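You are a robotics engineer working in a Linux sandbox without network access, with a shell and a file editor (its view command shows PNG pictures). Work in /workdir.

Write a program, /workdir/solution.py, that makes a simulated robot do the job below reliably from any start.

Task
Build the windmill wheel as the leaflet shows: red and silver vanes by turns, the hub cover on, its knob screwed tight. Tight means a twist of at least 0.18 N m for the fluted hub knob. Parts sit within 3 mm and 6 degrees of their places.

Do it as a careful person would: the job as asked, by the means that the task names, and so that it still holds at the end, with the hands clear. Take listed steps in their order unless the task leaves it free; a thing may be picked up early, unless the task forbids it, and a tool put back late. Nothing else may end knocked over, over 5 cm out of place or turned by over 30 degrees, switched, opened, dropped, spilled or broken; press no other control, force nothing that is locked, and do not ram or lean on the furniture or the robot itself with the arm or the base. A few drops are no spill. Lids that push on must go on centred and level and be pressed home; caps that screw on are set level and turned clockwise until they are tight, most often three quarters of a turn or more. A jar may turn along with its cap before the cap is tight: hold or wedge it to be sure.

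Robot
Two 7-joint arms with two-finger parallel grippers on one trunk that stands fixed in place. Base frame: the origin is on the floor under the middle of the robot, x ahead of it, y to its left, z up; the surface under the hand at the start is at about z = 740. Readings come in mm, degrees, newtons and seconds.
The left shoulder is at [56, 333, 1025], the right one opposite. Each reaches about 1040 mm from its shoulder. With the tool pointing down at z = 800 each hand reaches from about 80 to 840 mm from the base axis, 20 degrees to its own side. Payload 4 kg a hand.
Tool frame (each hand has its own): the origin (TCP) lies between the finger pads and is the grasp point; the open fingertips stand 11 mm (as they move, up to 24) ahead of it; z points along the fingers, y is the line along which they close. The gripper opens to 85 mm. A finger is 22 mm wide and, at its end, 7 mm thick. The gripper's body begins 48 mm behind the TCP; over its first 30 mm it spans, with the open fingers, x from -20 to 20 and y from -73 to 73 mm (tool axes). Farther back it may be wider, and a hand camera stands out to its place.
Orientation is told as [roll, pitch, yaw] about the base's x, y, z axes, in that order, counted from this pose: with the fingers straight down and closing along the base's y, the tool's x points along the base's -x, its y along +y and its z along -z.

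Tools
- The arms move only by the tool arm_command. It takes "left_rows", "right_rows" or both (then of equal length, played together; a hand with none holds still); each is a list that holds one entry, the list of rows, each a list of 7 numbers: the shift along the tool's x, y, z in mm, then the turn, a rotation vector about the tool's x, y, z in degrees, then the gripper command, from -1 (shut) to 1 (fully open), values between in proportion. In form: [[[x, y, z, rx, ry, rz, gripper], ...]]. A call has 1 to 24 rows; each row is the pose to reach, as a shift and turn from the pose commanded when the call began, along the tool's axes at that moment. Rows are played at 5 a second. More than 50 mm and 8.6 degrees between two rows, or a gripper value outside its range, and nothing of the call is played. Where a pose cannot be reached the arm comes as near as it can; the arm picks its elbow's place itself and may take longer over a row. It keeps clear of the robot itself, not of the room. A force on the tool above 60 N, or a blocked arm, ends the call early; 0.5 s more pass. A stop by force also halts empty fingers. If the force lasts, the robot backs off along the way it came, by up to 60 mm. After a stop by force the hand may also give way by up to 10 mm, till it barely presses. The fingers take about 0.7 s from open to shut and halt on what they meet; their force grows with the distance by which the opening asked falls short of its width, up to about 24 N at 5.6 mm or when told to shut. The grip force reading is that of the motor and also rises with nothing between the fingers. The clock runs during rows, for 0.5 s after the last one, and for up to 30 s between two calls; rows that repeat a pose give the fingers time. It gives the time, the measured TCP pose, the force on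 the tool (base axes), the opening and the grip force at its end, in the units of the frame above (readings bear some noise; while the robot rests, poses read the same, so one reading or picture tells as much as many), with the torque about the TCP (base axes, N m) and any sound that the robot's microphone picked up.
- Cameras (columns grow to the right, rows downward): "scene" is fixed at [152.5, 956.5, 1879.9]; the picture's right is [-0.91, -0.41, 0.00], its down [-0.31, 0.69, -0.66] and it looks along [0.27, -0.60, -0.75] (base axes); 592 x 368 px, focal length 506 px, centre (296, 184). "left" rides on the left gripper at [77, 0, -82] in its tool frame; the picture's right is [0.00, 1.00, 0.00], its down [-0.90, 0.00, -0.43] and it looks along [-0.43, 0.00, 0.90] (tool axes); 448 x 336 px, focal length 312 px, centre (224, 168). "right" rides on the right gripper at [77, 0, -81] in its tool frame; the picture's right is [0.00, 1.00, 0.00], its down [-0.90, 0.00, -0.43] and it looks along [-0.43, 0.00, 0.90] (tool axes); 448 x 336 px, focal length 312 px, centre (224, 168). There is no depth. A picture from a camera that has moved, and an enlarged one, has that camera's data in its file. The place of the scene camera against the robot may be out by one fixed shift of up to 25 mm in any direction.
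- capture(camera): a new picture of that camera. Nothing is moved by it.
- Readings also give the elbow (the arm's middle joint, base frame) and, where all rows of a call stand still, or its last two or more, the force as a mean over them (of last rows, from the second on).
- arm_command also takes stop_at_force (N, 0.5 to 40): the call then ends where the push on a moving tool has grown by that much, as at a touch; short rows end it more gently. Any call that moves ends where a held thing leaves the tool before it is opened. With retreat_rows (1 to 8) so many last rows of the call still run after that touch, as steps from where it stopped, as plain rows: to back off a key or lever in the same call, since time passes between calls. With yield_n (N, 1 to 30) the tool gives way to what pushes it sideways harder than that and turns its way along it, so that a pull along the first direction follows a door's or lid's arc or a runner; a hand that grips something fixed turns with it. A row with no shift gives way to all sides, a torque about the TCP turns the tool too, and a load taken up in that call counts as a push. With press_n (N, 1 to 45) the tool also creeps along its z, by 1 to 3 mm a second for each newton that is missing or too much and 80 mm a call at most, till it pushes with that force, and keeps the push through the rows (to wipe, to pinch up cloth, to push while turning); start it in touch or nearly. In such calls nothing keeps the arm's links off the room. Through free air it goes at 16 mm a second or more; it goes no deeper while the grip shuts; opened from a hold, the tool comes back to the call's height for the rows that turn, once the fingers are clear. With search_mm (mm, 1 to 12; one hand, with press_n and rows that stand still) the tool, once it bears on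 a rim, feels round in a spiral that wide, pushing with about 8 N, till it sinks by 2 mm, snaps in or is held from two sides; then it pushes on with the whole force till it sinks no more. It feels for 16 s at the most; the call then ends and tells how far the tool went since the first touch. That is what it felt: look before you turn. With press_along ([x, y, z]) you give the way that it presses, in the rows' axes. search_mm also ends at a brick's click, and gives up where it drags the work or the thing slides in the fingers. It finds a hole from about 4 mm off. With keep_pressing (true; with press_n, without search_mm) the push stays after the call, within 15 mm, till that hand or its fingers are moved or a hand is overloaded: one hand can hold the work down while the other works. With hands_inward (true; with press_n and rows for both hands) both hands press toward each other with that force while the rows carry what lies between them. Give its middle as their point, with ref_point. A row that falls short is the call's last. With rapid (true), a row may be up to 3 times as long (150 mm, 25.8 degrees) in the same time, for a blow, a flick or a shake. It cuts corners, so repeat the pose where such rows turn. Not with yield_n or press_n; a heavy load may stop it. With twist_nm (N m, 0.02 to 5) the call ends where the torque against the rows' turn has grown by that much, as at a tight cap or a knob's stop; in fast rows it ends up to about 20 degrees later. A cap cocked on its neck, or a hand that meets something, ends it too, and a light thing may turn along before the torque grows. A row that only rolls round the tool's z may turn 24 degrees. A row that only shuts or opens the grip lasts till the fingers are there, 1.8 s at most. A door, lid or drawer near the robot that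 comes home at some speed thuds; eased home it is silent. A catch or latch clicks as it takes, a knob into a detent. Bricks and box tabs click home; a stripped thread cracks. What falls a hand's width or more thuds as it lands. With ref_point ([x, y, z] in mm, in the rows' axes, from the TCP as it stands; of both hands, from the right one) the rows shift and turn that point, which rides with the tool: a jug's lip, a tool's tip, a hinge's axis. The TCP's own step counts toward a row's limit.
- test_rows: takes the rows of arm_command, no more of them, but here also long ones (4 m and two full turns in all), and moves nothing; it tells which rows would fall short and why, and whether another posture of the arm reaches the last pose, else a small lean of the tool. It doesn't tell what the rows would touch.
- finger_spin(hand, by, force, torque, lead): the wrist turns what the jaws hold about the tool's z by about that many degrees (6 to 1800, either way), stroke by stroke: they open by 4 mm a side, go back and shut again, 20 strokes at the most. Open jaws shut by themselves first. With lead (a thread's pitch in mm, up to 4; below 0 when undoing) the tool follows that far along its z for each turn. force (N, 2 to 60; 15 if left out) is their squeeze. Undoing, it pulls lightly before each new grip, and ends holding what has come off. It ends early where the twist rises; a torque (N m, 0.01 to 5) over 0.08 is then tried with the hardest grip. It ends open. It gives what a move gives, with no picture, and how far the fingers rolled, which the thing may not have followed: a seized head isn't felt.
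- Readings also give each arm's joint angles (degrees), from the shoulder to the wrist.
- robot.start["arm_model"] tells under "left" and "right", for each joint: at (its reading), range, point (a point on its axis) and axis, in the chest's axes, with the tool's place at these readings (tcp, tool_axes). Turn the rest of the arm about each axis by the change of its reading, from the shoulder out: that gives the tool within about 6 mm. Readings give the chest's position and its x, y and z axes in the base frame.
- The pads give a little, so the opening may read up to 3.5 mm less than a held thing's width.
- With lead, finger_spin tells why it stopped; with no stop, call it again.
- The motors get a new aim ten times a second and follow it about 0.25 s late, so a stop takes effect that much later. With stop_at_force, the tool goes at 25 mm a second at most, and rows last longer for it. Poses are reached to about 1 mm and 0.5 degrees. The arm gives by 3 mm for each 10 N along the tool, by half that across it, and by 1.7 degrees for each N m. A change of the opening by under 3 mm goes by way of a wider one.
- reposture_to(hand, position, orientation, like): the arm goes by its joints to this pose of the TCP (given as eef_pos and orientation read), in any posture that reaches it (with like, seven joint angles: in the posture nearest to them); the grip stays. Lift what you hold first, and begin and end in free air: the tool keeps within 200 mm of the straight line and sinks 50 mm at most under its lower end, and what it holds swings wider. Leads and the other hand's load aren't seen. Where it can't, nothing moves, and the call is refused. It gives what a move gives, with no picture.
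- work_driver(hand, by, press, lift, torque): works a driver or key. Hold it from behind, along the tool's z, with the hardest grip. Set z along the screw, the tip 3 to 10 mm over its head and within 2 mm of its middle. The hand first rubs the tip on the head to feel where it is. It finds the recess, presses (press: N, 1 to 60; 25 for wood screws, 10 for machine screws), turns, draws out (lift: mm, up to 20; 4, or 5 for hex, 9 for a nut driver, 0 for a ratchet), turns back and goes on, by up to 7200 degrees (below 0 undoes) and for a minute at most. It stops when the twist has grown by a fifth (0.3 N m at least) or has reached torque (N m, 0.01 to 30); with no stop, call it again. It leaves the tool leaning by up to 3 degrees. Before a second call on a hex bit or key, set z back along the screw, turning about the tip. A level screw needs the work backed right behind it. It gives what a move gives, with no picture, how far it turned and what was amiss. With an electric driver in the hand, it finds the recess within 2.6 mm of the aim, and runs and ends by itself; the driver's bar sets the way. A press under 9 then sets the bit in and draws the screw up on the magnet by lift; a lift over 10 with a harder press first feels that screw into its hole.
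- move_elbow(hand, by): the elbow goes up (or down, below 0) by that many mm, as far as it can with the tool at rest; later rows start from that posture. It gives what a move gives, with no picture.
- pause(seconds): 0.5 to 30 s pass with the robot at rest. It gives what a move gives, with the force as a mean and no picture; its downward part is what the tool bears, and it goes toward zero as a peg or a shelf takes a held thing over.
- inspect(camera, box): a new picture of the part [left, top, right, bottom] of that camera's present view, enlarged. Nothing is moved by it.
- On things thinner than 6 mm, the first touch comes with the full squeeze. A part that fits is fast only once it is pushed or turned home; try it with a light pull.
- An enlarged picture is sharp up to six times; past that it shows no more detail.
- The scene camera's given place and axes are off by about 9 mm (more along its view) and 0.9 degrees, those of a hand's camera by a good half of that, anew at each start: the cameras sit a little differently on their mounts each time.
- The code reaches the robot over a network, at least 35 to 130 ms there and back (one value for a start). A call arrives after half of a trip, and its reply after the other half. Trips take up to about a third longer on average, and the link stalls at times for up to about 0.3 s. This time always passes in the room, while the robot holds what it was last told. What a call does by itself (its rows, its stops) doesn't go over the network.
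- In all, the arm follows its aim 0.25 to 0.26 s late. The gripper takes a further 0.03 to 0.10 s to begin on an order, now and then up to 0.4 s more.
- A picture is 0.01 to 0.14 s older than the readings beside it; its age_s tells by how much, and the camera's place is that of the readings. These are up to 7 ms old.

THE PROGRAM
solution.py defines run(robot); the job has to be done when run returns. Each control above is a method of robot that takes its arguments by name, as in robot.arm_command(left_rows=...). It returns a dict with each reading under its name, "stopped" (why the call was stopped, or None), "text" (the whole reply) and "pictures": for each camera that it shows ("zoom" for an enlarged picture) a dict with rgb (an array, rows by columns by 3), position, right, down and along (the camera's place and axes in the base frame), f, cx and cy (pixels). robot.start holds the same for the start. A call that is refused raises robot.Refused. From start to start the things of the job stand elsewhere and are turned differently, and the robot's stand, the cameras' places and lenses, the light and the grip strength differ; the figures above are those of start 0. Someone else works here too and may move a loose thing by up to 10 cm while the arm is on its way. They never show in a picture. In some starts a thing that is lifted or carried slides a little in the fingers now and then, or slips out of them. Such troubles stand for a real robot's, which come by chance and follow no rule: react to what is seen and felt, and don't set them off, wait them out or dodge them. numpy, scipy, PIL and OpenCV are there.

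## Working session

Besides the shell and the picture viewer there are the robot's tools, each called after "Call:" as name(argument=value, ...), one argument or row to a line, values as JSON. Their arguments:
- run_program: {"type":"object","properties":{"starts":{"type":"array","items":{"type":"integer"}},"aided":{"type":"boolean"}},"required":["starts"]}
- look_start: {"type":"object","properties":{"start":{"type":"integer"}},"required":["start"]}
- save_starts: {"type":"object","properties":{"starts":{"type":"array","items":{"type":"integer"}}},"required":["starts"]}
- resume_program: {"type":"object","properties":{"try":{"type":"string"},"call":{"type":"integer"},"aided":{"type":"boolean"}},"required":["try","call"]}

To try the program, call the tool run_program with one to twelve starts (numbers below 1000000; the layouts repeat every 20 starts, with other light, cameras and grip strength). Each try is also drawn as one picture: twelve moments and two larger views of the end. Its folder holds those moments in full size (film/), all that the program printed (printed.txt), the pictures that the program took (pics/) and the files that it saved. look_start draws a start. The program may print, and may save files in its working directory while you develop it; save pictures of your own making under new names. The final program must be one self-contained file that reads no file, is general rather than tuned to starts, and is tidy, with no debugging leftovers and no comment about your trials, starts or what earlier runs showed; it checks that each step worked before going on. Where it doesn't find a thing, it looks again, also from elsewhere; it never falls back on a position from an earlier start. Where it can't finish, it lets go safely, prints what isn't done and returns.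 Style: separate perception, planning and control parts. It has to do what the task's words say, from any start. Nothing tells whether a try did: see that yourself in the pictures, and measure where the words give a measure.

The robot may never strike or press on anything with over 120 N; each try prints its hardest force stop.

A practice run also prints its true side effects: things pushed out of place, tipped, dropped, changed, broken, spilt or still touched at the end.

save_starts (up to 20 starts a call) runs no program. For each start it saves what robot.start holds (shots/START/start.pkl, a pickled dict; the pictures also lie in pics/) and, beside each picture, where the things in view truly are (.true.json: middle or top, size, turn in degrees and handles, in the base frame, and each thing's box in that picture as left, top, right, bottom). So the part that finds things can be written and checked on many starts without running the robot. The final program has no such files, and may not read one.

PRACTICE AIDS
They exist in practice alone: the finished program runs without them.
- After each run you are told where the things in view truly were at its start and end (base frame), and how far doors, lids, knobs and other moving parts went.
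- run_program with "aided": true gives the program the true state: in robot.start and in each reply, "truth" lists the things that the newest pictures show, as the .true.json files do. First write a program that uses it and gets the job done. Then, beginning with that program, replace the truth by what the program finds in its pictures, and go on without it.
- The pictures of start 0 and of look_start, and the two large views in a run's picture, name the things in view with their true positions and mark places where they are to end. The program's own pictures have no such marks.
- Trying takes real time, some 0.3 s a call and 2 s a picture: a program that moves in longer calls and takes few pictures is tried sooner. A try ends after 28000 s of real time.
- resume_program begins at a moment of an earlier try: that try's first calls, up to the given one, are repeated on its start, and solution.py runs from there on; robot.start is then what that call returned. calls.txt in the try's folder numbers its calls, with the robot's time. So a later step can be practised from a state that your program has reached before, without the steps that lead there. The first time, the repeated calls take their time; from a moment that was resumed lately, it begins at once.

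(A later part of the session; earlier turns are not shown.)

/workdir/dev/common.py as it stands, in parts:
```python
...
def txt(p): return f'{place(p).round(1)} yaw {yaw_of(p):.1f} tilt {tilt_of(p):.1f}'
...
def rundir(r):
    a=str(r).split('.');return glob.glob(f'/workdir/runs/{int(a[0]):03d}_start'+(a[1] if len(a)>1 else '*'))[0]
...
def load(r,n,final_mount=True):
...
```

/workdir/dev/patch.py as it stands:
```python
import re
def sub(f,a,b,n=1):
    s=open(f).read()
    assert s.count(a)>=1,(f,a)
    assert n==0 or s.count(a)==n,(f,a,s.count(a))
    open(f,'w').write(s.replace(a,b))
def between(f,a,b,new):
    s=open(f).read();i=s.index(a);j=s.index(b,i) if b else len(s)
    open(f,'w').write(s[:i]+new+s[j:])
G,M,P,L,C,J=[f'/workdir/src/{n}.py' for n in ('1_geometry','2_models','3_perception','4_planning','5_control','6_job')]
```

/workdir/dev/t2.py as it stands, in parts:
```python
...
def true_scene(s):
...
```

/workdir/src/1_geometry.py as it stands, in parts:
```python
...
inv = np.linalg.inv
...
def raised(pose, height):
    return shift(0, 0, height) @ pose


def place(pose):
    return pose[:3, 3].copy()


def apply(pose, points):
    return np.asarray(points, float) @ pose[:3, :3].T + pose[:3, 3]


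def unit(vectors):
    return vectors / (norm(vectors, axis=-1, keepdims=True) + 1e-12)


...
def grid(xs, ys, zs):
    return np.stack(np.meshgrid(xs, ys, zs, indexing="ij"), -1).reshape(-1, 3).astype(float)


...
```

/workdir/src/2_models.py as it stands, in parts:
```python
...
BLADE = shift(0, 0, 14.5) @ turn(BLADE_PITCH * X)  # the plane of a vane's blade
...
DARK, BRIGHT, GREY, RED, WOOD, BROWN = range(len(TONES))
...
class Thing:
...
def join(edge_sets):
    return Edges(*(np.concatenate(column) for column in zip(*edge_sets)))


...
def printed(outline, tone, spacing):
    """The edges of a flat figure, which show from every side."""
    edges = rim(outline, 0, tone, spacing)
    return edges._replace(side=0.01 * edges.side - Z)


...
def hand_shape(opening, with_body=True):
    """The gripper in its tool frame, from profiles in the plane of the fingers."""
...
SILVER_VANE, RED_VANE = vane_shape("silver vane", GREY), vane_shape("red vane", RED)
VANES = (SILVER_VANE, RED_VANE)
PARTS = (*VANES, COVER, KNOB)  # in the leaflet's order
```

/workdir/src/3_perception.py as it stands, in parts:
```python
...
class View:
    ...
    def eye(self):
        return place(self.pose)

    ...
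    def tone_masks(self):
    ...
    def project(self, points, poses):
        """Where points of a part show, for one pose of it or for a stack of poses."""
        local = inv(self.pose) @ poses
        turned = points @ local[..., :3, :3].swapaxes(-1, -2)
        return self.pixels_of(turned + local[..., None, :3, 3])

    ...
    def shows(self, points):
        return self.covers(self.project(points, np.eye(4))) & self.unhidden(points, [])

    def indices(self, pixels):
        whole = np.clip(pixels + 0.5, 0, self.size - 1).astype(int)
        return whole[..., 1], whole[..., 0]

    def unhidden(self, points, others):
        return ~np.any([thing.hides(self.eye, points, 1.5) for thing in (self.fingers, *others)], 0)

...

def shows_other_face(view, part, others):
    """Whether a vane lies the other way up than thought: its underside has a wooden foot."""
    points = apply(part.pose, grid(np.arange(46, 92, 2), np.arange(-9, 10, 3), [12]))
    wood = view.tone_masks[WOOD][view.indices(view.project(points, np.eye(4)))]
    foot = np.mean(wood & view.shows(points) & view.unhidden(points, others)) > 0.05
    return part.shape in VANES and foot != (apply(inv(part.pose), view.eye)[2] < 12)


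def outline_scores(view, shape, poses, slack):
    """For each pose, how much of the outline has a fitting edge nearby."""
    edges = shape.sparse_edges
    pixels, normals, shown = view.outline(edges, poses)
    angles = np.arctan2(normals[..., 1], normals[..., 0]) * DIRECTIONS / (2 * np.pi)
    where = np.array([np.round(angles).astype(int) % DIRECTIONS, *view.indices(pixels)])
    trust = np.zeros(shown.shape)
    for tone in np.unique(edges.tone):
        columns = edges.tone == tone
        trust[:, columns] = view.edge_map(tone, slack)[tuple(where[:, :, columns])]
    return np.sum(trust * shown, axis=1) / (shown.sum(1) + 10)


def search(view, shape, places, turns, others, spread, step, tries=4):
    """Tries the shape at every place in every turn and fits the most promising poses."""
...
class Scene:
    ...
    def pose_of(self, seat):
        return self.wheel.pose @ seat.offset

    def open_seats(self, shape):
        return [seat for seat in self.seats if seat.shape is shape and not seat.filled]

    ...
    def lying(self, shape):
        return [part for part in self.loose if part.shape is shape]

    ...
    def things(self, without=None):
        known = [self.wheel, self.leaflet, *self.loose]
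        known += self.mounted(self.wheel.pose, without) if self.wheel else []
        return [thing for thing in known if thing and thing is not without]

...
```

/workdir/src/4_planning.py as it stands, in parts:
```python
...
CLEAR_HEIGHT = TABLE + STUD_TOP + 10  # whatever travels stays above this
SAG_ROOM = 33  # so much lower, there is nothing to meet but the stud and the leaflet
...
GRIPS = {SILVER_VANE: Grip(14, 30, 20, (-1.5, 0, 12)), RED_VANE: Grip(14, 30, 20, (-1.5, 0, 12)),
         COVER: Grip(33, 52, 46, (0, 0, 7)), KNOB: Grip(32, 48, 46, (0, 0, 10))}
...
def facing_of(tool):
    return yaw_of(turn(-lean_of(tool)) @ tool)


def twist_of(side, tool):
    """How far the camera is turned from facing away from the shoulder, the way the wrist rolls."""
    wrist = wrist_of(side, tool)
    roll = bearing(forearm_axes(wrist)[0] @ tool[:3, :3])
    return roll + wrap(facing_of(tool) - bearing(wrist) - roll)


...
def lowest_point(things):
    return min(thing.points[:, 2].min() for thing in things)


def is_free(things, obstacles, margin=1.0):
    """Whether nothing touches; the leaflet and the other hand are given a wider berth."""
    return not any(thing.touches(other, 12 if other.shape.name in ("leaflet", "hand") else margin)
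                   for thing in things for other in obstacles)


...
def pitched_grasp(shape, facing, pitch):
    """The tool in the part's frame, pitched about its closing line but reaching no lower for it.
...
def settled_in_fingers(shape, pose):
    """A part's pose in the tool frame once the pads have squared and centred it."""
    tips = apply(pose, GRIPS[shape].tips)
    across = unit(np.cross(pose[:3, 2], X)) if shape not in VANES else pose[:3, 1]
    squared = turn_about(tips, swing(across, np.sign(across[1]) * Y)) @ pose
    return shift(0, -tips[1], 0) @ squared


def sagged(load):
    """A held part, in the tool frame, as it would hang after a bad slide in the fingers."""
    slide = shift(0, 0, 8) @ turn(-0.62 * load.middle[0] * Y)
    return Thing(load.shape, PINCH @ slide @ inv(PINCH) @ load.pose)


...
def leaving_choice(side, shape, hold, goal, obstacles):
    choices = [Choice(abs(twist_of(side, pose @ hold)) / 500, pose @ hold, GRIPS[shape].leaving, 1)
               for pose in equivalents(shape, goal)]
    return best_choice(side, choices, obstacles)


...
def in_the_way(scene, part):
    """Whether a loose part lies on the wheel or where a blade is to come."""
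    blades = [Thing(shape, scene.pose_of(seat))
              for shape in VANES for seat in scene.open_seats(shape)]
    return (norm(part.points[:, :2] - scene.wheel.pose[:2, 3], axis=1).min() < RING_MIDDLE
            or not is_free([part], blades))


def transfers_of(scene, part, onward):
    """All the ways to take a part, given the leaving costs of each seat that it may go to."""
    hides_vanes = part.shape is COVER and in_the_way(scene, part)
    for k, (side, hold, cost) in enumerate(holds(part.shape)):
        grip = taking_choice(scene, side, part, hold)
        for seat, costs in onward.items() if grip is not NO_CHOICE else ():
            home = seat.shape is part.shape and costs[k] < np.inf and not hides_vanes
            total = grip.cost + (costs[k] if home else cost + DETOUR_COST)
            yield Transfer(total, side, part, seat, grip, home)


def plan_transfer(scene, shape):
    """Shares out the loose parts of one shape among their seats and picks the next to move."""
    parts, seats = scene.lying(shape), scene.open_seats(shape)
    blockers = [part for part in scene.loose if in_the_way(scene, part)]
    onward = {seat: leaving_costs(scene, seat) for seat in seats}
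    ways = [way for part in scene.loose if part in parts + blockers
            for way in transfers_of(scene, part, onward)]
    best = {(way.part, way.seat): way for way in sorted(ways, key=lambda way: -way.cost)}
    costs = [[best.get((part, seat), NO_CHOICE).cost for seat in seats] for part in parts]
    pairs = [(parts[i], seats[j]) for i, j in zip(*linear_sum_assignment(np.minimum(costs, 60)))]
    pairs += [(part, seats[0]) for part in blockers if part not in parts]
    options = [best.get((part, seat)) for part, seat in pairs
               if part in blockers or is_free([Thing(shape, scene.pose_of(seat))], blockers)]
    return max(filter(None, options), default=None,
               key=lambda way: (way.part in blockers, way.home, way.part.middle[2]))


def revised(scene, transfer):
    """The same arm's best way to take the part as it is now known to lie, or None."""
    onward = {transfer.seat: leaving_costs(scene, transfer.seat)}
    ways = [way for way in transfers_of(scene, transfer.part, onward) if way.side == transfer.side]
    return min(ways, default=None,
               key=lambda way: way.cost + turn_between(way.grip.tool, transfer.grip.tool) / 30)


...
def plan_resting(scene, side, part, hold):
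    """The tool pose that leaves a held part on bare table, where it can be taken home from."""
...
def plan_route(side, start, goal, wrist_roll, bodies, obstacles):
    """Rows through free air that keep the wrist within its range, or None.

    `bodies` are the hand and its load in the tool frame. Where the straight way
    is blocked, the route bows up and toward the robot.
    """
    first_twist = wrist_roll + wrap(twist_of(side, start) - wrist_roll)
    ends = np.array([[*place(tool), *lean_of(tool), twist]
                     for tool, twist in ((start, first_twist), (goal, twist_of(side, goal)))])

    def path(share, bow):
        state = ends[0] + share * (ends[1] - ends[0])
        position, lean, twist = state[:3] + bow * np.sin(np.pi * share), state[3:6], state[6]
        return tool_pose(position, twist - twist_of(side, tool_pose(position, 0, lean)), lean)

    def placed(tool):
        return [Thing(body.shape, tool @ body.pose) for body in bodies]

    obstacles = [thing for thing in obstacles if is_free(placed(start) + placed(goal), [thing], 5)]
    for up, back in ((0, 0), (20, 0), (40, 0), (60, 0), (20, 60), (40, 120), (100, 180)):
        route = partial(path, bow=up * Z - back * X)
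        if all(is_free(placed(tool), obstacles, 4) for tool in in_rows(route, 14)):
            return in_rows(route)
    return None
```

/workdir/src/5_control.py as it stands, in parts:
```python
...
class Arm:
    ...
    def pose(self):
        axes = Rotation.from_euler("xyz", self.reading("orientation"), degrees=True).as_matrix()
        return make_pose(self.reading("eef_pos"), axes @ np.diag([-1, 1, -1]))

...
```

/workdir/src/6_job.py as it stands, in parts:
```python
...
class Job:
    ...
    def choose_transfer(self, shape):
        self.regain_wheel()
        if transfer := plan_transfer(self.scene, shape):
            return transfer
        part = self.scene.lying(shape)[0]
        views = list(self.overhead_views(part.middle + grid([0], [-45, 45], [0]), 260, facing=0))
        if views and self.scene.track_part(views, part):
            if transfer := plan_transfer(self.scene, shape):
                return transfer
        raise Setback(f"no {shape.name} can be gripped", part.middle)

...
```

```bash
cd /workdir && cat dev/common.py | head -70; cat dev/hook.py; cat dev/x_drop.py dev/x_p.py; cat dev/ctx.sh dev/drops.sh
```

```text
import pickle,json,glob,sys,time,os
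for f in sorted(glob.glob('/workdir/src/[1-6]_*.py')): exec(compile(open(f).read(),f,'exec'))
np.set_printoptions(precision=2,suppress=True,linewidth=170)
def tool_of(pos,ori): return make_pose(pos,Rotation.from_euler('xyz',ori,degrees=True).as_matrix()@np.diag([-1.,1,-1]))
def shot_view(s,side):
    st=pickle.load(open(f'/workdir/shots/{s}/start.pkl','rb'))
    v=View(st['pictures'][side],np.eye(4),Thing(hand_shape(85,False),tool_of(st[side+'_eef_pos'],st[side+'_orientation'])))
    v.rgb=st['pictures'][side]['rgb'];v.truth=json.load(open(f'/workdir/shots/{s}/pics/000_{side}.true.json'))['things'];return v
def old_view(path,mount=np.eye(4)):
    P=pickle.load(open(path,'rb'));v=View(P,mount,Thing(hand_shape(round(P['w']),False),make_pose(P['p'],P['R'])));v.rgb=P['rgb'];v.truth=P['truth'];return v
def draw(v,things,others=(),k=2,text='',gamma=.8):
    im=cv2.resize(v.rgb,None,fx=k,fy=k,interpolation=cv2.INTER_CUBIC);im=(255*(im/255)**gamma).astype('u1').copy()
    for t in things:
        th=Thing(t.shape,t.pose)
        if t.shape.name=='hand':
            px,n,sh=v.outline(t.shape.edges,t.pose)
            for u in px[sh]: cv2.circle(im,tuple(((u+.5)*k).astype(int).tolist()),1,(0,255,255),-1)
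            continue
        m=match_edges(v,th,others,2)
        for u,n,o,w in zip(m.pixels,m.normals,m.offsets,m.weights):
            u=u-n*o;cv2.circle(im,tuple(((u+.5)*k).astype(int).tolist()),1 if k>1 else 0,(0,255,0) if w>.5 and abs(o)<1.2 else (255,0,255),-1)
        if hasattr(t,'support'):
            u=v.project(np.zeros((1,3)),t.pose)[0];cv2.putText(im,f'{t.shape.name[:3]} {t.support:.2f}/{t.count}',tuple((np.clip(u,10,[380,330])*k).astype(int).tolist()),0,.4,(255,255,0))
    cv2.putText(im,text,(3,12),0,.45,(255,255,0));return im
def sheet(ims,cols,path='/workdir/v/a.png'):
    ims=list(ims)
    while len(ims)%cols: ims.append(ims[0]*0)
    cv2.imwrite(path,np.vstack([np.hstack(ims[i:i+cols]) for i in range(0,len(ims),cols)])[...,::-1])
def txt(p): return f'{place(p).round(1)} yaw {yaw_of(p):.1f} tilt {tilt_of(p):.1f}'
NAMES={'windmill wheel frame':WHEEL,'red windmill vane':RED_VANE,'silver windmill vane':SILVER_VANE,'windmill hub cover':COVER,'fluted hub knob':KNOB,'windmill leaflet':LEAFLET}
CENTRE={WHEEL:(0,0,31.5),RED_VANE:(43.9,0,12.2),SILVER_VANE:(43.9,0,12.2),COVER:(0,0,10),KNOB:(0,0,12),LEAFLET:(96,0,132.5)}
def true_things(truth):
    out=[]
    for t in truth or []:
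        if t['name'] in NAMES:
            sh=NAMES[t['name']];th=Thing(sh,level_pose(t['centre'],t['yaw']+(90 if sh is LEAFLET else 0))@shift(*-np.array(CENTRE[sh])));th.tilt=t['tilt'];out.append(th)
    return out
BYNAME={s.name:s for s in (WHEEL,RED_VANE,SILVER_VANE,COVER,KNOB,LEAFLET)}
def rundir(r):
    a=str(r).split('.');return glob.glob(f'/workdir/runs/{int(a[0]):03d}_start'+(a[1] if len(a)>1 else '*'))[0]
def rec(r,n): return pickle.load(open(f'{rundir(r)}/v{int(n):03d}.pkl','rb'))
def nviews(r): return len(glob.glob(rundir(r)+'/v[0-9][0-9][0-9].pkl'))
def load(r,n,final_mount=True):
    d=rec(r,n);p=d['pic'];p['rgb']=cv2.imdecode(np.frombuffer(p['png'],np.uint8),1)
    mount=(rec(r,nviews(r)-1) if final_mount else d)['mounts'][d['side']]
    v=View(p,mount,Thing(hand_shape(round(d['width']),False),d['tool']));v.rgb=p['rgb'];v.truth=d['truth'];v.d=d
    sc=Scene()
    if d['wheel'] is not None: sc.wheel=Thing(WHEEL,d['wheel'])
    if d['leaflet'] is not None: sc.leaflet=Thing(LEAFLET,d['leaflet'])
    sc.loose=[Thing(BYNAME[n],p) for n,p in d['loose']]
    if 'tab' in d: sc.table=np.unpackbits(d['tab'])[:len(sc.bare)]>0
    elif len(d['table']): sc.extend_table(namedtuple('T','points')(d['table']))
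    if 'bare' in d: sc.bare=np.unpackbits(d['bare'])[:len(sc.bare)]>0
    for s,f,o in zip(sc.seats,d['filled'],d['offsets']): s.filled=f;s.offset=o
    l=d['loads'][d['side']];v.load=l and Thing(BYNAME[l[0]],l[1]);v.carried=[Thing(v.load.shape,d['tool']@v.load.pose)] if l else []
    return v,sc


# ---------------- development hook (not part of the final file) ----------------
import pickle, sys, traceback, time as _time
np.set_printoptions(precision=2, suppress=True, linewidth=200, legacy="1.25")
_S = dict(n=0, calls=0, job=None, truth=None)
_NAMES = {'windmill wheel frame': WHEEL, 'red windmill vane': RED_VANE, 'silver windmill vane': SILVER_VANE,
          'windmill hub cover': COVER, 'fluted hub knob': KNOB, 'windmill leaflet': LEAFLET}
_CENTRE = {WHEEL: (0, 0, 31.4), RED_VANE: (43.9, 0, 12.2), SILVER_VANE: (43.9, 0, 12.2), COVER: (0, 0, 10),
           KNOB: (0, 0, 12), LEAFLET: (96, 0, 132.5)}
def _txt(p): return f'{place(p).round(1)} yaw {yaw_of(p):.1f} tilt {tilt_of(p):.1f}'
def _vs(shape, pose):
    shape = shape if shape in _CENTRE else WHEEL
    c = apply(pose, _CENTRE[shape])
    ts = [t for t in _S['truth'] or [] if _NAMES.get(t['name']) is shape]
    if not ts: return f'{shape.name} {_txt(pose)}'
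    t = min(ts, key=lambda t: norm(c - t['centre']))
    dy = wrap(yaw_of(pose) - t['yaw'] - 90 * (shape is LEAFLET), shape.period) if shape.period else 0
    return f"{shape.name} {_txt(pose)} ERR {(c - t['centre']).round(1)} dyaw {dy:.1f} true tilt {t['tilt']}"
def _wrap(owner, name, after):
    old = owner[name] if isinstance(owner, dict) else getattr(owner, name)
    def new(*a, **k):
        r = old(*a, **k); after(r, *a, **k); return r
    owner.__setitem__(name, new) if isinstance(owner, dict) else setattr(owner, name, new)
def _state():
    j = _S['job']; sc = j.scene
    return dict(wheel=sc.wheel and sc.wheel.pose, leaflet=sc.leaflet and sc.leaflet.pose,
                loose=[(p.shape.name, p.pose) for p in sc.loose], filled=[s.filled for s in sc.seats],
                offsets=[s.offset for s in sc.seats], tab=np.packbits(sc.table), bare=np.packbits(sc.bare),
                mounts={s: a.mount for s, a in j.arms.items()}, openings={s: a.opening for s, a in j.arms.items()},
                loads={s: a.load and (a.load.shape.name, a.load.pose) for s, a in j.arms.items()})
def _call(r, link, control, **k):
    _S['calls'] += 1
    if 'truth' in r: _S['truth'] = r['truth']
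    f = sys._getframe(2); names = []
    while f and f.f_code.co_name not in ('attempt', 'run'):
        if f.f_code.co_name not in ('new', 'play', 'look', '<genexpr>', 'follow'): names.append(f.f_code.co_name)
        f = f.f_back
    where = '<'.join(names[:3]); R = link.readings
    if control == 'capture':
        side = k['camera']; a = _S['job'].arms[side]
        p = dict(r['pictures'][side]); p['png'] = cv2.imencode('.png', np.asarray(p.pop('rgb'), np.uint8))[1].tobytes()
        pickle.dump(dict(pic=p, side=side, tool=a.pose, width=a.width, truth=r.get('truth'), where=where, call=_S['calls'], **_state()),
                    open(f"v{_S['n']:03d}.pkl", 'wb'))
        print(f"[{_S['calls']}] view {_S['n']} {side} {where}"); _S['n'] += 1
    elif control == 'arm_command':
        side = 'left' if 'left_rows' in k else 'right'; a = _S['job'].arms[side]
        extra = [l[:150] for l in r['text'].split('\n') if not l.startswith(('left_', 'right_', 'chest', 'time', 'left joints', 'right joints'))]
        print(f"[{_S['calls']}] {R['time']:.0f}s {side[0]} {where} n{len(k[side + '_rows'][0])} {place(a.pose)} f{facing_of(a.pose):.0f} l{norm(lean_of(a.pose)):.0f} w{a.width} F{a.reading('contact_force').round(1)} T{a.reading('torque')[2]} sw{swivel_of(side, a.pose, a.reading('elbow')):.0f} q{a.reading('joint angles').round().astype(int)}", *extra)
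    elif control != 'pause': print(f"[{_S['calls']}]", control, k, r['stopped'], [l[:150] for l in r['text'].split('\n') if not l.startswith(('left_', 'right_', 'chest', 'time', 'left joints', 'right joints'))])
_wrap(Link, 'call', _call)
_wrap(Job, 'line_up', lambda r, *a: print('      HOME', place(r)))
_wrap(Job, '__init__', lambda r, j, robot: _S.update(job=j, n=0, calls=0))
_wrap(Scene, 'track_wheel', lambda r, sc, *a, **k: print('      WHEEL', r, _vs(WHEEL, sc.wheel.pose), _S.get('last')))
_wrap(globals(), 'fit', lambda r, *a, **k: _S.update(last=(round(r.support, 2), r.count)))
_wrap(globals(), 'best_fit', lambda r, *a, **k: print(f'      FIT {sys._getframe(2).f_code.co_name} {r.support:.2f}/{r.count}', _vs(r.shape, r.pose)))
_wrap(Arm, 'weigh_load', lambda r, a: print('      WEIGHT', round(r, 2), a.load.shape.name))
_wrap(Arm, 'wind_up', lambda r, *a: print('      TWIST', round(r, 3)))
_wrap(globals(), 'find_parts', lambda r, *a, **k: [print(f'      SEEN {s.support:.2f}/{s.count}', _vs(s.shape, s.pose)) for s in r])
for _n in ('find_leaflet', 'find_wheel'):
    _wrap(globals(), _n, lambda r, *a, _n=_n, **k: print('      ', _n, r and f'{r.support:.2f}/{r.count} ' + _vs(r.shape, r.pose)))
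_wrap(globals(), 'calibrate', lambda r, *a, **k: print('      CAL', place(r[0]), rotation_vector(r[0]), round(r[2], 2), _vs(WHEEL, r[1])))
_run = run
def run(robot):
    t0 = _time.process_time()
    try: _run(robot)
    except Exception: traceback.print_exc(file=sys.stdout)
    print(' ' * 2600); print('cpu', round(_time.process_time() - t0), 'views', _S['n'])

_rng = np.random.default_rng(); _dropped = set(); _DROP = globals().get('_DROP', 1.0)
_follow = Arm.follow
def _f(arm, poses):
    names = [sys._getframe(k).f_code.co_name for k in (1, 2, 3)]
    n = len(_S['job'].scene.filled_seats())
    if arm.load and names == ['travel', 'send', 'line_up'] and n not in _dropped:
        _dropped.add(n)
        if _rng.random() < (_DROP[arm.load.shape] if isinstance(_DROP, dict) else _DROP):
            k = _rng.integers(0, len(poses) + 1); print('      DROP', arm.load.shape.name, k, len(poses))
            ps = ([*poses, poses[-1], poses[-1], poses[-1]])[:k + 3]
            if len(ps) > 20: arm.play(ps[:-10]); k -= len(ps) - 10; ps = ps[-10:]
            g = (GRIPS[arm.load.shape].width + 6) / 42.5 - 1
            rows = [[*place(s).tolist(), *rotation_vector(s).tolist(), g if i >= k else -1] for i, s in enumerate(inv(arm.aim) @ ps)]
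            arm.link.call('arm_command', **{arm.side + '_rows': [rows]}); arm.aim = ps[-1]
            arm.link.call('pause', seconds=1.0)
            T = arm.link.robot.capture(camera='scene')['truth'] + arm.link.robot.capture(camera=arm.side)['truth']
            T = [t for t in T if _NAMES.get(t['name']) is arm.load.shape]
            print('      LANDED', place(arm.pose), sorted({(round(norm(t['centre'] - arm.carried()[0].middle)), tuple(t['centre']), t['tilt']) for t in T})[:2])
            arm.play([arm.aim])
    _follow(arm, poses)
Arm.follow = _f

_DROP = {SILVER_VANE: 0.4, RED_VANE: 0.4, COVER: 0.5, KNOB: 0.8}
#!/bin/bash
# ctx.sh run pattern before after [width]
grep -B$3 -A$4 -m${6:-1} -E "$2" /workdir/runs/$1/printed.txt | sed -E 's/ +/ /g; s/ sw[0-9]+ q\[[^]]*\]//; s/<screw_knob//; s/<mount_parts//; s/stops so far: [0-9]+//; s/stopped in row ([0-9]+) \([a-z]+ hand\): /STOP\1 /; s/the force on the tool changed.*/FORCE/; s/; the commanded pose.*//; s/view_from<close_view<//; s/wheel frame //' | cut -c1-${5:-170}
#!/bin/bash
for d in /workdir/runs/$1*; do echo == $(basename $d); grep -E "LANDED|Setback|Not done|is built|Traceback|look_at_load<turn_over" $d/printed.txt | sed -E 's/ +/ /g; s/\.0//g; s/LANDED \[[^]]*\] \[(\([0-9]+, \([^)]*\), [0-9]+\)).*/LANDED \1/; s/Setback: //' | cut -c1-${2:-110} | uniq -c | sed -E 's/^ +1 //; s/^ +//' | head -${3:-40}; done
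```

```bash
cd /workdir && dev/ctx.sh 028_start48 "has left the" 8 2 200 5 | tail -40; echo ------; grep -n "Setback" runs/028_start43/printed.txt | cut -c1-200
```

```text
[136] 293s r _f<move<rise n8 [476.4 131.2 839. ] f137 l6 w0.2 F[-0.1 0.6 1.7] T-0.02 STOP7 the held thing left the tool
Setback: the red vane has left the right hand
[137] 294s r _f<move<rise n3 [476.3 131.8 858.3] f137 l6 w0.2 F[0.5 1.3 0.5] T0.0
[138] 300s r _f<travel<park n23 [ 400.6 -519.8 961.6] f0 l0 w0.2 F[ 0.9 -0.4 0.6] T0.0
--
[149] 324s r set_opening<take<carry_out n1 [475.6 129.5 781.2] f135 l8 w14.0 F[-0.8 0.1 -0.5] T0.02
[150] 326s r _f<move<rise n8 [474.3 130.7 857.3] f135 l8 w14.0 F[ 0.2 0.5 -0.4] T0.01
[151] 328s r weigh_load<is_caught<take n6 [474.5 130.7 857.4] f135 l8 w14.0 F[ 0.3 -0.2 0.7] T-0.02
 WEIGHT 0.18 red vane
 DROP red vane 0 25
[152] 329s r _f<travel<send n3 [483.3 108.1 858.6] f114 l7 w19.8 F[-0.6 0. 0.3] T-0.02
 LANDED [483.3 108. 858.5] [(82, (462.0, 141.0, 756.0), 6), (228, (624.0, 294.0, 756.0), 0)]
[154] 332s r _f<travel<send n1 [483.3 108. 858.6] f114 l6 w0.0 F[ 0. -0.1 0.2] T-0.03
Setback: the red vane has left the right hand
[155] 337s r _f<travel<park n20 [ 400.4 -522.4 958.1] f0 l0 w0.0 F[ 0.6 -0.2 0. ] T0.01
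[156] 340s l _f<travel<send n14 [ 483.6 142.3 1014.4] f-90 l26 w85.2 F[ 0.2 -0.3 -0.2] T-0.04
--
 FIT track_part 0.91/118 red vane [457.6 98.1 740.8] yaw 82.2 tilt 5.2 ERR [ 0.8 -0.3 0.3] dyaw -0.8 true tilt 6
[161] 353s r _f<move<reach_for n4 [456.3 88.6 809.7] f82 l15 w46.1 F[-0.5 -0.4 -0.3] T0.0
[162] view 41 right reach_for<carry_out
 FIT track_part 0.88/85 red vane [457.8 98.2 741. ] yaw 82.2 tilt 5.6 ERR [ 1. -0.3 0.7] dyaw -0.8 true tilt 6
[163] 355s r _f<move<take n2 [456.1 89.1 804.9] f82 l15 w29.9 F[0.7 0.4 0.2] T0.0
[164] 357s r feel_toward<take<carry_out n7 [455.9 89.2 784.3] f82 l15 w29.9 F[-1.5 -0.4 0.3] T-0.03 STOP7 FORCE
[165] 358s r set_opening<take<carry_out n1 [455.9 89.2 784.2] f82 l15 w14.1 F[ 0.1 -0.2 0.7] T0.0
[166] 360s r _f<move<rise n8 [455.8 90.2 852.6] f82 l15 w0.0 F[-0.9 0.7 0. ] T0.02 STOP8 the held thing left the tool
Setback: the red vane has left the right hand
[167] 361s r _f<move<rise n2 [455.4 89.6 858.7] f82 l15 w0.0 F[-0.1 -0.7 -0.6] T-0.03
[168] 366s r _f<travel<park n17 [ 399.8 -519.5 959.5] f-0 l0 w0.0 F[-0.5 0.4 0.4] T-0.01
--
[219] 495s l _f<move<rise n8 [459.6 83. 863.6] f88 l26 w13.7 F[ 0. -0.1 -0.2] T-0.01
[220] 497s l weigh_load<is_caught<take n6 [459.5 83.2 863.4] f88 l26 w13.7 F[-0.1 0.1 -0.2] T0.01
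 WEIGHT 0.2 red vane
 DROP red vane 20 35
[221] 500s l _f<travel<send n13 [360.5 32.8 904.4] f-4 l9 w13.7 F[ 0.8 1. -0.4] T0.0
[222] 503s l _f<travel<send n10 [375. -6.3 905.8] f-66 l6 w19.5 F[-0.9 0.5 -0.5] T-0.03 heard: thud
 LANDED [375. -6.2 906.1] [(215, (576.0, -96.0, 760.0), 0), (224, (575.0, 30.0, 760.0), 0)]
[224] 506s l _f<travel<send n1 [375. -6.2 906.1] f-66 l6 w0.1 F[0.6 0.4 0.4] T-0.01
Setback: the red vane has left the left hand
[225] 510s l _f<travel<park n15 [400.5 520.5 959.1] f0 l0 w0.1 F[ 0.1 0.5 -0.1] T0.02
[226] 513s r _f<travel<send n15 [ 371.4 -39.7 1011.6] f90 l25 w85.0 F[ 0.6 0.8 -0.3] T-0.01
------
81:Setback: the silver vane has left the right hand
165:Setback: the silver vane has left the left hand
252:Setback: the red vane has left the right hand
278:Setback: the red vane is held crosswise and first has to lie flat
295:Setback: the red vane does not lie where it was seen before
369:Setback: the red vane has left the right hand
404:Setback: no red vane can be gripped
427:Setback: no red vane can be gripped
461:Setback: no red vane can be gripped
493:Setback: the red vane cannot be gripped as planned
501:Setback: no red vane can be gripped
536:Setback: the red vane cannot be gripped as planned
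543:Setback: no red vane can be gripped
573:Setback: the red vane cannot be gripped as planned
583:Setback: the red vane cannot be gripped as planned
```

```bash
cd /workdir && grep -n "view" runs/028_start48/printed.txt | awk -F'[][]' '$2>200 && $2<225' | cut -c1-100; cat > /tmp/r48.py <<'E'
exec(open('/workdir/dev/common.py').read())
import re
L=[l for l in open(rundir('28.48')+'/printed.txt') if '] view' in l]
n=max(int(re.search(r'view (\d+)',l)[1]) for l in L if int(re.search(r'\[(\d+)\]',l)[1])<219)
v,sc=load('28.48',n)
print(txt(sc.wheel.pose),txt(sc.leaflet.pose),[(p.shape.name,txt(p.pose)) for p in sc.loose],[s.filled for s in sc.seats])
t=plan_transfer(sc,RED_VANE);print(t.side,t.cost,txt(t.grip.tool),txt(sc.pose_of(t.seat)))
ld=Thing(RED_VANE,settled_in_fingers(RED_VANE,inv(t.grip.tool)@t.part.pose));sc.loose.remove(t.part)
ch=leaving_choice(t.side,RED_VANE,inv(ld.pose),sc.pose_of(t.seat),sc.things())
bodies=[Thing(hand_shape(14),np.eye(4)),ld,sagged(ld)]
def clear(tool):
    pl=[Thing(b.shape,tool@b.pose) for b in bodies]
    return raised(tool,max(CLEAR_HEIGHT-min(lowest_point(pl[:2]),lowest_point(pl)+SAG_ROOM),0))
a,b=clear(t.grip.tool),clear(ch.tool)
print(place(a),facing_of(a),place(b),facing_of(b))
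r=plan_route(t.side,a,b,twist_of(t.side,a),bodies,[])
for tool in r:
    print(place(tool),round(facing_of(tool)),[(k,o.shape.name) for k,bd in enumerate(bodies) for o in sc.things() if not is_free([Thing(bd.shape,tool@bd.pose)],[o],4)])
r=plan_route(t.side,a,b,twist_of(t.side,a),bodies,sc.things());print(place(r[len(r)//2]))
E
python /tmp/r48.py
```

```text
366:[202] view 49 right look_at_load<line_up<insert
377:[210] view 50 right view_from<close_view<carry_out
383:[213] view 51 left view_from<close_view<reach_for
386:[215] view 52 left reach_for<carry_out<mount_parts
[511.9 -33.4 740. ] yaw -0.3 tilt 0.0 [ 778.2 -160.   740. ] yaw 11.8 tilt 0.0 [('hub cover', '[ 600.9 -317.8  743.2] yaw -7.4 tilt 0.7'), ('red vane', '[ 422.6 -340.   739.6] yaw -6.4 tilt 2.8'), ('knob', '[727.5 226.5 740.3] yaw 13.7 tilt 2.6'), ('red vane', '[466.9 102.7 740. ] yaw 85.9 tilt 6.3')] [True, True, True, False, True, False, True, True, False, False]
right 12.427988190025367 [456.   99.1 773.6] yaw 85.9 tilt 155.6 [479.2 -65.7 748. ] yaw -135.3 tilt 0.0
[456.01  99.12 850.72] 84.81265063779558 [480.3  -64.66 861.96] -135.32888983105894
[456.82  93.66 851.09] 78 []
[457.63  88.2  851.47] 70 []
[458.44  82.74 851.84] 63 []
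[459.25  77.28 852.22] 56 []
[460.06  71.82 852.59] 48 []
[460.87  66.36 852.97] 41 []
[461.68  60.9  853.34] 34 []
[462.49  55.44 853.72] 26 []
[463.3   49.98 854.09] 19 []
[464.11  44.52 854.47] 12 []
[464.92  39.07 854.84] 4 []
[465.73  33.61 855.22] -3 []
[466.54  28.15 855.59] -10 []
[467.35  22.69 855.97] -18 []
[468.16  17.23 856.34] -25 []
[468.97  11.77 856.71] -33 [(2, 'wheel frame')]
[469.78   6.31 857.09] -40 [(2, 'wheel frame')]
[470.58   0.85 857.46] -47 [(2, 'wheel frame')]
[471.39  -4.61 857.84] -55 [(2, 'wheel frame')]
[472.2  -10.07 858.21] -62 []
[473.01 -15.53 858.59] -69 []
[473.82 -20.99 858.96] -77 []
[474.63 -26.45 859.34] -84 []
[475.44 -31.9  859.71] -91 []
[476.25 -37.36 860.09] -99 []
[477.06 -42.82 860.46] -106 []
[477.87 -48.28 860.84] -113 []
[478.68 -53.74 861.21] -121 []
[479.49 -59.2  861.59] -128 []
[480.3  -64.66 861.96] -135 []
[468.97  11.77 896.5 ]
```

```bash
cd /workdir && sed -n '378,396p' runs/028_start48/printed.txt | cut -c1-190; cat >> /tmp/r48.py <<'E'
print('-----')
part=t.part;tool=part.pose@pitched_grasp(RED_VANE,0,28)
for pitch in (20,28,-20):
  tool=part.pose@pitched_grasp(RED_VANE,0,pitch)
  ld=Thing(RED_VANE,inv(tool)@part.pose);bodies=[Thing(hand_shape(14),np.eye(4)),ld,sagged(ld)]
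  for seat in sc.open_seats(RED_VANE):
    ch=leaving_choice('left',RED_VANE,inv(ld.pose),sc.pose_of(seat),sc.things())
    if ch.tool is None: continue
    a,b=clear(tool),clear(ch.tool);print(pitch,place(a),facing_of(a),place(b),facing_of(b),twist_of('left',a),twist_of('left',b))
    r=plan_route('left',a,b,twist_of('left',a),bodies,[])
    print({(k,o.shape.name) for tl in r for k,bd in enumerate(bodies) for o in sc.things() if not is_free([Thing(bd.shape,tl@bd.pose)],[o],4)})
    r=plan_route('left',a,b,twist_of('left',a),bodies,sc.things());print(len(r),place(r[len(r)//2]))
E
python /tmp/r48.py | sed -n '/-----/,$p'
```

```text
      WHEEL True wheel frame [511.9 -33.4 740. ] yaw -0.3 tilt 0.0 ERR [-0.1 -0.4  0.4] dyaw -0.3 true tilt 0 (0.68, 154)
      FIT <genexpr> 0.87/116 red vane [544.1  -1.2 748.5] yaw 44.1 tilt 0.2 ERR [ 0.6 -0.7  0.8] dyaw -0.9 true tilt 0
      FIT <genexpr> 0.87/116 red vane [544.   -1.1 748.6] yaw 44.0 tilt 0.4 ERR [ 0.6 -0.6  1. ] dyaw -1.0 true tilt 0
[211] 473s r _f<travel<park n16 [ 402.4 -521.9  959.4] f0 l1 w85.0 F[0.3 0.  0. ] T0.0 sw1 q[-25  16   6 104  -3  60  32]
[212] 477s l _f<travel<send n17 [488.5  98.6 849.3] f87 l28 w84.8 F[-0.4 -0.7 -0.6] T-0.03 sw30 q[  70   48   43   92   -4   54 -121]
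[213] view 51 left view_from<close_view<reach_for
      FIT track_part 0.93/120 red vane [466.9 102.7 740. ] yaw 85.9 tilt 6.3 ERR [-0.9  0.4 -0.1] dyaw -0.1 true tilt 6
[214] 484s l _f<move<reach_for n4 [459.   83.6 807.5] f87 l27 w45.8 F[-0.4  0.3  0.3] T0.0 sw30 q[  72   51   41   95   -6   51 -124]
[215] view 52 left reach_for<carry_out<mount_parts
      FIT track_part 0.82/109 red vane [467.1 102.5 741.8] yaw 85.9 tilt 5.7 ERR [-0.8  0.5  0.7] dyaw -0.1 true tilt 6
[216] 490s l _f<move<take n2 [459.5  84.  807.2] f88 l26 w20.7 F[ 0.  -0.9 -0.9] T0.0 sw29 q[  72   50   41   96   -7   48 -123]
[217] 492s l feel_toward<take<carry_out n8 [459.9  83.9 783.6] f88 l26 w20.7 F[-0.1  0.2  0.1] T0.01 sw30 q[  71   53   40   97   -8   46 -124]
[218] 493s l set_opening<take<carry_out n1 [460.   83.7 783.8] f88 l26 w13.7 F[0.7 0.4 0.5] T0.02 sw30 q[  71   52   40   97   -8   46 -124]
[219] 495s l _f<move<rise n8 [459.6  83.  863.6] f88 l26 w13.7 F[ 0.  -0.1 -0.2] T-0.01 sw29 q[  74   45   44   94   -5   56 -123]
[220] 497s l weigh_load<is_caught<take n6 [459.5  83.2 863.4] f88 l26 w13.7 F[-0.1  0.1 -0.2] T0.01 sw29 q[  74   45   44   94   -5   56 -123]
      WEIGHT 0.2 red vane
      DROP red vane 20 35
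[221] 500s l _f<travel<send n13 [360.5  32.8 904.4] f-4 l9 w13.7 F[ 0.8  1.  -0.4] T0.0 sw5 q[ 58  28  12  99   2  59 -44]
[222] 503s l _f<travel<send n10 [375.   -6.3 905.8] f-66 l6 w19.5 F[-0.9  0.5 -0.5] T-0.03 sw7 q[ 37  31 -10  93   0  59  21] heard: thud
-----
20 [463.31  90.02 851.63] 86.38188578671118 [486.14 -58.89 860.84] -135.32888983105894 130.95639904206536 -103.23447701784532
{(2, 'red vane'), (1, 'wheel frame'), (2, 'silver vane'), (2, 'wheel frame')}
35 [355.17  13.44 896.33]
28 [463.08  86.98 851.41] 86.67264755427671 [488.31 -56.74 857.31] -135.32888983105897 134.38786559641227 -107.16890431525684
{(1, 'wheel frame'), (2, 'silver vane'), (1, 'red vane'), (1, 'silver vane'), (2, 'wheel frame')}
35 [356.18  13.07 894.4 ]
-20 [464.49 106.33 853.04] 85.00273864626138 [474.89   4.11 861.22] 134.67111016894106 104.96850182904448 171.02708063386785
set()
7 [470.43  47.92 857.71]
-20 [464.49 106.33 853.04] 85.00273864626138 [474.46 -70.43 861.22] -135.32888983105894 104.96850182904448 -80.86678866211663
set()
32 [469.79  12.43 857.38]
```

```bash
cd /workdir && cat > /tmp/bows.py <<'E'
__name__='x'
exec(open('/workdir/dev/t2.py').read())
for s in range(20):
    sc=true_scene(s);o=[]
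    for shape in PARTS:
        while sc.open_seats(shape):
            t=revised(sc,plan_transfer(sc,shape));hold=inv(t.part.pose)@t.grip.tool
            sc.loose.remove(t.part)
            if not t.home:
                sc.bare[:]=True;tool=plan_resting(sc,t.side,t.part,hold);t.part.pose=tool@inv(hold);sc.loose.append(t.part);continue
            ld=Thing(shape,inv(hold));bodies=[Thing(hand_shape(GRIPS[shape].width),np.eye(4)),ld,sagged(ld)]
            def clear(tool):
                pl=[Thing(b.shape,tool@b.pose) for b in bodies]
                return raised(tool,max(CLEAR_HEIGHT-min(lowest_point(pl[:2]),lowest_point(pl)+SAG_ROOM),0))
            ch=leaving_choice(t.side,shape,hold,sc.pose_of(t.seat),sc.things())
            a,b=clear(t.grip.tool),clear(ch.tool)
            r=plan_route(t.side,a,b,twist_of(t.side,a),bodies,sc.things())
            xs=[apply(p@ld.pose,shape.middle)[0] for p in r]
            o.append(f'{min(xs):.0f}/{max(p[2,3] for p in r)-max(a[2,3],b[2,3]):.0f}')
            t.seat.filled=True
    print(s,round(sc.wheel.pose[0,3]),' '.join(o))
E
python /tmp/bows.py; python - <<'E'
import json
d=json.load(open('/workdir/shots/8/pics/000_scene.true.json'))
print([ (t['name'],t.get('centre'),t.get('size')) for t in d['things'] if 'vane' not in t['name']])
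E
```

```text
0 579 525/40 489/20 498/60 570/0 582/20 535/0 522/40 505/0 579/20 579/20
1 565 471/0 431/0 567/60 445/0 573/0 481/0 438/0 372/0 565/20 565/19
2 597 504/0 565/60 472/0 534/40 538/20 529/0 656/0 548/0 597/20 597/20
3 664 581/20 548/0 574/0 522/0 480/0 537/0 687/0 541/0 664/20 664/0
4 579 536/40 544/0 666/0 492/0 543/0 535/40 500/20 536/0 579/20 579/19
5 609 584/0 632/0 556/0 522/0 600/0 620/0 564/40 531/0 609/20 609/19
6 603 559/40 510/0 693/0 511/40 571/0 467/0 664/0 514/0 603/20 573/19
7 588 539/40 535/0 500/0 559/40 558/0 506/0 638/0 504/0 588/19 588/0
8 512 477/60 491/0 402/40 422/0 469/0 470/40 449/40 447/0 512/20 512/20
9 662 552/0 563/0 665/0 614/0 614/0 579/0 596/20 608/0 662/20 662/0
10 535 454/40 439/0 591/0 537/40 494/0 484/0 470/40 469/0 535/19 535/19
[('windmill wheel frame', [512.0, -32.0, 771.0], [246.0, 246.0, 63.0]), ('windmill hub cover', [599.0, -316.0, 754.0], [120.0, 120.0, 20.0]), ('fluted hub knob', [730.0, 227.0, 752.0], [32.0, 32.0, 24.0]), ('windmill parts tray', [544.0, -353.0, 747.0], [270.0, 310.0, 14.0]), ('windmill leaflet', [869.0, -137.0, 873.0], [420.0, 193.0, 265.0])]Traceback (most recent call last):
  File "/tmp/bows.py", line 16, in <module>
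    a,b=clear(t.grip.tool),clear(ch.tool)
                           ~~~~~^^^^^^^^^
  File "/tmp/bows.py", line 13, in clear
    pl=[Thing(b.shape,tool@b.pose) for b in bodies]
                      ~~~~^~~~~~~
ValueError: matmul: Input operand 0 does not have enough dimensions (has 0, gufunc core with signature (n?,k),(k,m?)->(n?,m?) requires 1)
```

```bash
cd /workdir && python - <<'E'
exec(open('dev/patch.py').read())
between(P,'def shows_other_face','def outline_scores','''def shows_other_face(view, part, others):
    """Whether a vane lies the other way up than thought: its underside has a wooden foot."""
    from_above = unit(apply(inv(part.pose @ BLADE), view.eye))[2]
    if part.shape not in VANES or abs(from_above) < 0.4:
        return False
    points = apply(part.pose, grid(np.arange(46, 92, 2), np.arange(-9, 10, 3), [12]))
    wood = view.tone_masks[WOOD][view.indices(view.project(points, np.eye(4)))]
    foot = np.mean(wood & view.shows(points) & view.unhidden(points, others)) > 0.05
    return foot == (from_above > 0)


''')
sub(L,'''    for up, back in ((0, 0), (20, 0), (40, 0), (60, 0), (20, 60), (40, 120), (100, 180)):''',
 '''    for up, back in ((0, 0), (20, 0), (40, 0), (60, 0), (20, 60), (90, 40), (40, 120), (100, 180)):''')
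sub(L,'''def transfers_of(''','''def blockers_of(scene):
    return [part for part in scene.loose if in_the_way(scene, part)]


def transfers_of(''')
sub(L,'''    parts, seats = scene.lying(shape), scene.open_seats(shape)
    blockers = [part for part in scene.loose if in_the_way(scene, part)]
''','''    parts, seats, blockers = scene.lying(shape), scene.open_seats(shape), blockers_of(scene)
''')
sub(J,'''        part = self.scene.lying(shape)[0]
''','''        part = (blockers_of(self.scene) + self.scene.lying(shape))[0]
''')
E
sed -n '369,590p' runs/028_start43/printed.txt | grep -E "view|Setback|FIT track" | cut -c1-150 | head -60
```

```text
Setback: the red vane has left the right hand
[219] view 51 right view_from<overhead_views<look_for
[222] view 52 left view_from<overhead_views<choose_transfer
[224] view 53 left view_from<overhead_views<choose_transfer
      FIT track_part 0.83/122 red vane [639.6 283.3 743.1] yaw -6.7 tilt 0.7 ERR [ 1.1  0.1 -0.4] dyaw 0.3 true tilt 0
Setback: no red vane can be gripped
[226] view 54 left view_from<overhead_views<look_for
[230] view 55 right view_from<overhead_views<choose_transfer
[232] view 56 right view_from<overhead_views<choose_transfer
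      FIT track_part 0.87/125 red vane [674.7 -93.6 760.3] yaw -55.1 tilt 15.9 ERR [-0.8  0.1  0.7] dyaw -0.1 true tilt 16
Setback: no red vane can be gripped
[234] view 57 right view_from<overhead_views<look_for
[237] view 58 left view_from<overhead_views<choose_transfer
[239] view 59 left view_from<overhead_views<choose_transfer
      FIT track_part 0.83/121 red vane [639.6 283.2 742.6] yaw -6.7 tilt 0.7 ERR [ 1.1  0.1 -0.7] dyaw 0.3 true tilt 0
Setback: no red vane can be gripped
[241] view 60 left view_from<overhead_views<look_for
[244] view 61 right view_from<overhead_views<choose_transfer
[246] view 62 right view_from<overhead_views<choose_transfer
      FIT track_part 0.89/115 red vane [674.5 -93.6 759.9] yaw -55.1 tilt 15.9 ERR [-1.   0.1  0.5] dyaw -0.1 true tilt 16
[249] view 63 left view_from<close_view<reach_for
      FIT track_part 0.84/114 red vane [676.  -94.2 761.2] yaw -54.2 tilt 15.9 ERR [ 0.8 -0.3  0.9] dyaw 0.8 true tilt 16
[252] view 64 left reach_for<carry_out<mount_parts
      FIT track_part 0.80/106 red vane [677.2 -93.1 758.5] yaw -55.1 tilt 15.0 ERR [ 1.6  0.6 -0.5] dyaw -0.1 true tilt 16
Setback: the red vane cannot be gripped as planned
[256] view 65 right view_from<overhead_views<choose_transfer
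[258] view 66 right view_from<overhead_views<choose_transfer
      FIT track_part 0.87/126 red vane [674.6 -93.5 761.6] yaw -55.1 tilt 16.3 ERR [-0.9  0.2  1.7] dyaw -0.1 true tilt 16
Setback: no red vane can be gripped
[260] view 67 right view_from<overhead_views<look_for
[263] view 68 left view_from<close_view<reach_for
      FIT track_part 0.84/109 red vane [675.8 -94.1 761.2] yaw -54.3 tilt 15.9 ERR [ 0.5 -0.2  1. ] dyaw 0.7 true tilt 16
[266] view 69 left reach_for<carry_out<mount_parts
      FIT track_part 0.78/110 red vane [676.9 -93.2 758.7] yaw -55.0 tilt 15.1 ERR [ 1.3  0.5 -0.4] dyaw -0.0 true tilt 16
Setback: the red vane cannot be gripped as planned
[269] view 70 left view_from<overhead_views<choose_transfer
[271] view 71 left view_from<overhead_views<choose_transfer
      FIT track_part 0.83/121 red vane [639.7 283.3 742.9] yaw -6.7 tilt 0.5 ERR [ 1.2  0.1 -0.6] dyaw 0.3 true tilt 0
Setback: no red vane can be gripped
[273] view 72 left view_from<overhead_views<look_for
[277] view 73 right view_from<overhead_views<choose_transfer
[279] view 74 right view_from<overhead_views<choose_transfer
      FIT track_part 0.87/126 red vane [674.6 -93.8 761. ] yaw -55.1 tilt 16.5 ERR [-0.8 -0.   1. ] dyaw -0.1 true tilt 16
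[281] view 75 right view_from<close_view<reach_for
      FIT track_part 0.85/123 red vane [674.7 -93.9 763. ] yaw -54.8 tilt 17.0 ERR [-0.7 -0.1  2.1] dyaw 0.2 true tilt 16
[283] view 76 right reach_for<carry_out<mount_parts
      FIT track_part 0.84/122 red vane [674.8 -93.5 760.8] yaw -55.1 tilt 16.2 ERR [-0.7  0.2  1. ] dyaw -0.1 true tilt 16
Setback: the red vane cannot be gripped as planned
[286] view 77 right view_from<overhead_views<choose_transfer
[288] view 78 right view_from<overhead_views<choose_transfer
      FIT track_part 0.85/124 red vane [674.7 -93.7 762. ] yaw -55.1 tilt 16.9 ERR [-0.8  0.   1.6] dyaw -0.1 true tilt 16
[290] view 79 right view_from<close_view<reach_for
      FIT track_part 0.83/117 red vane [675.5 -93.1 759.3] yaw -55.3 tilt 14.6 ERR [-0.3  0.5  0.7] dyaw -0.3 true tilt 16
Setback: the red vane cannot be gripped as planned
cpu 109 views 80
```

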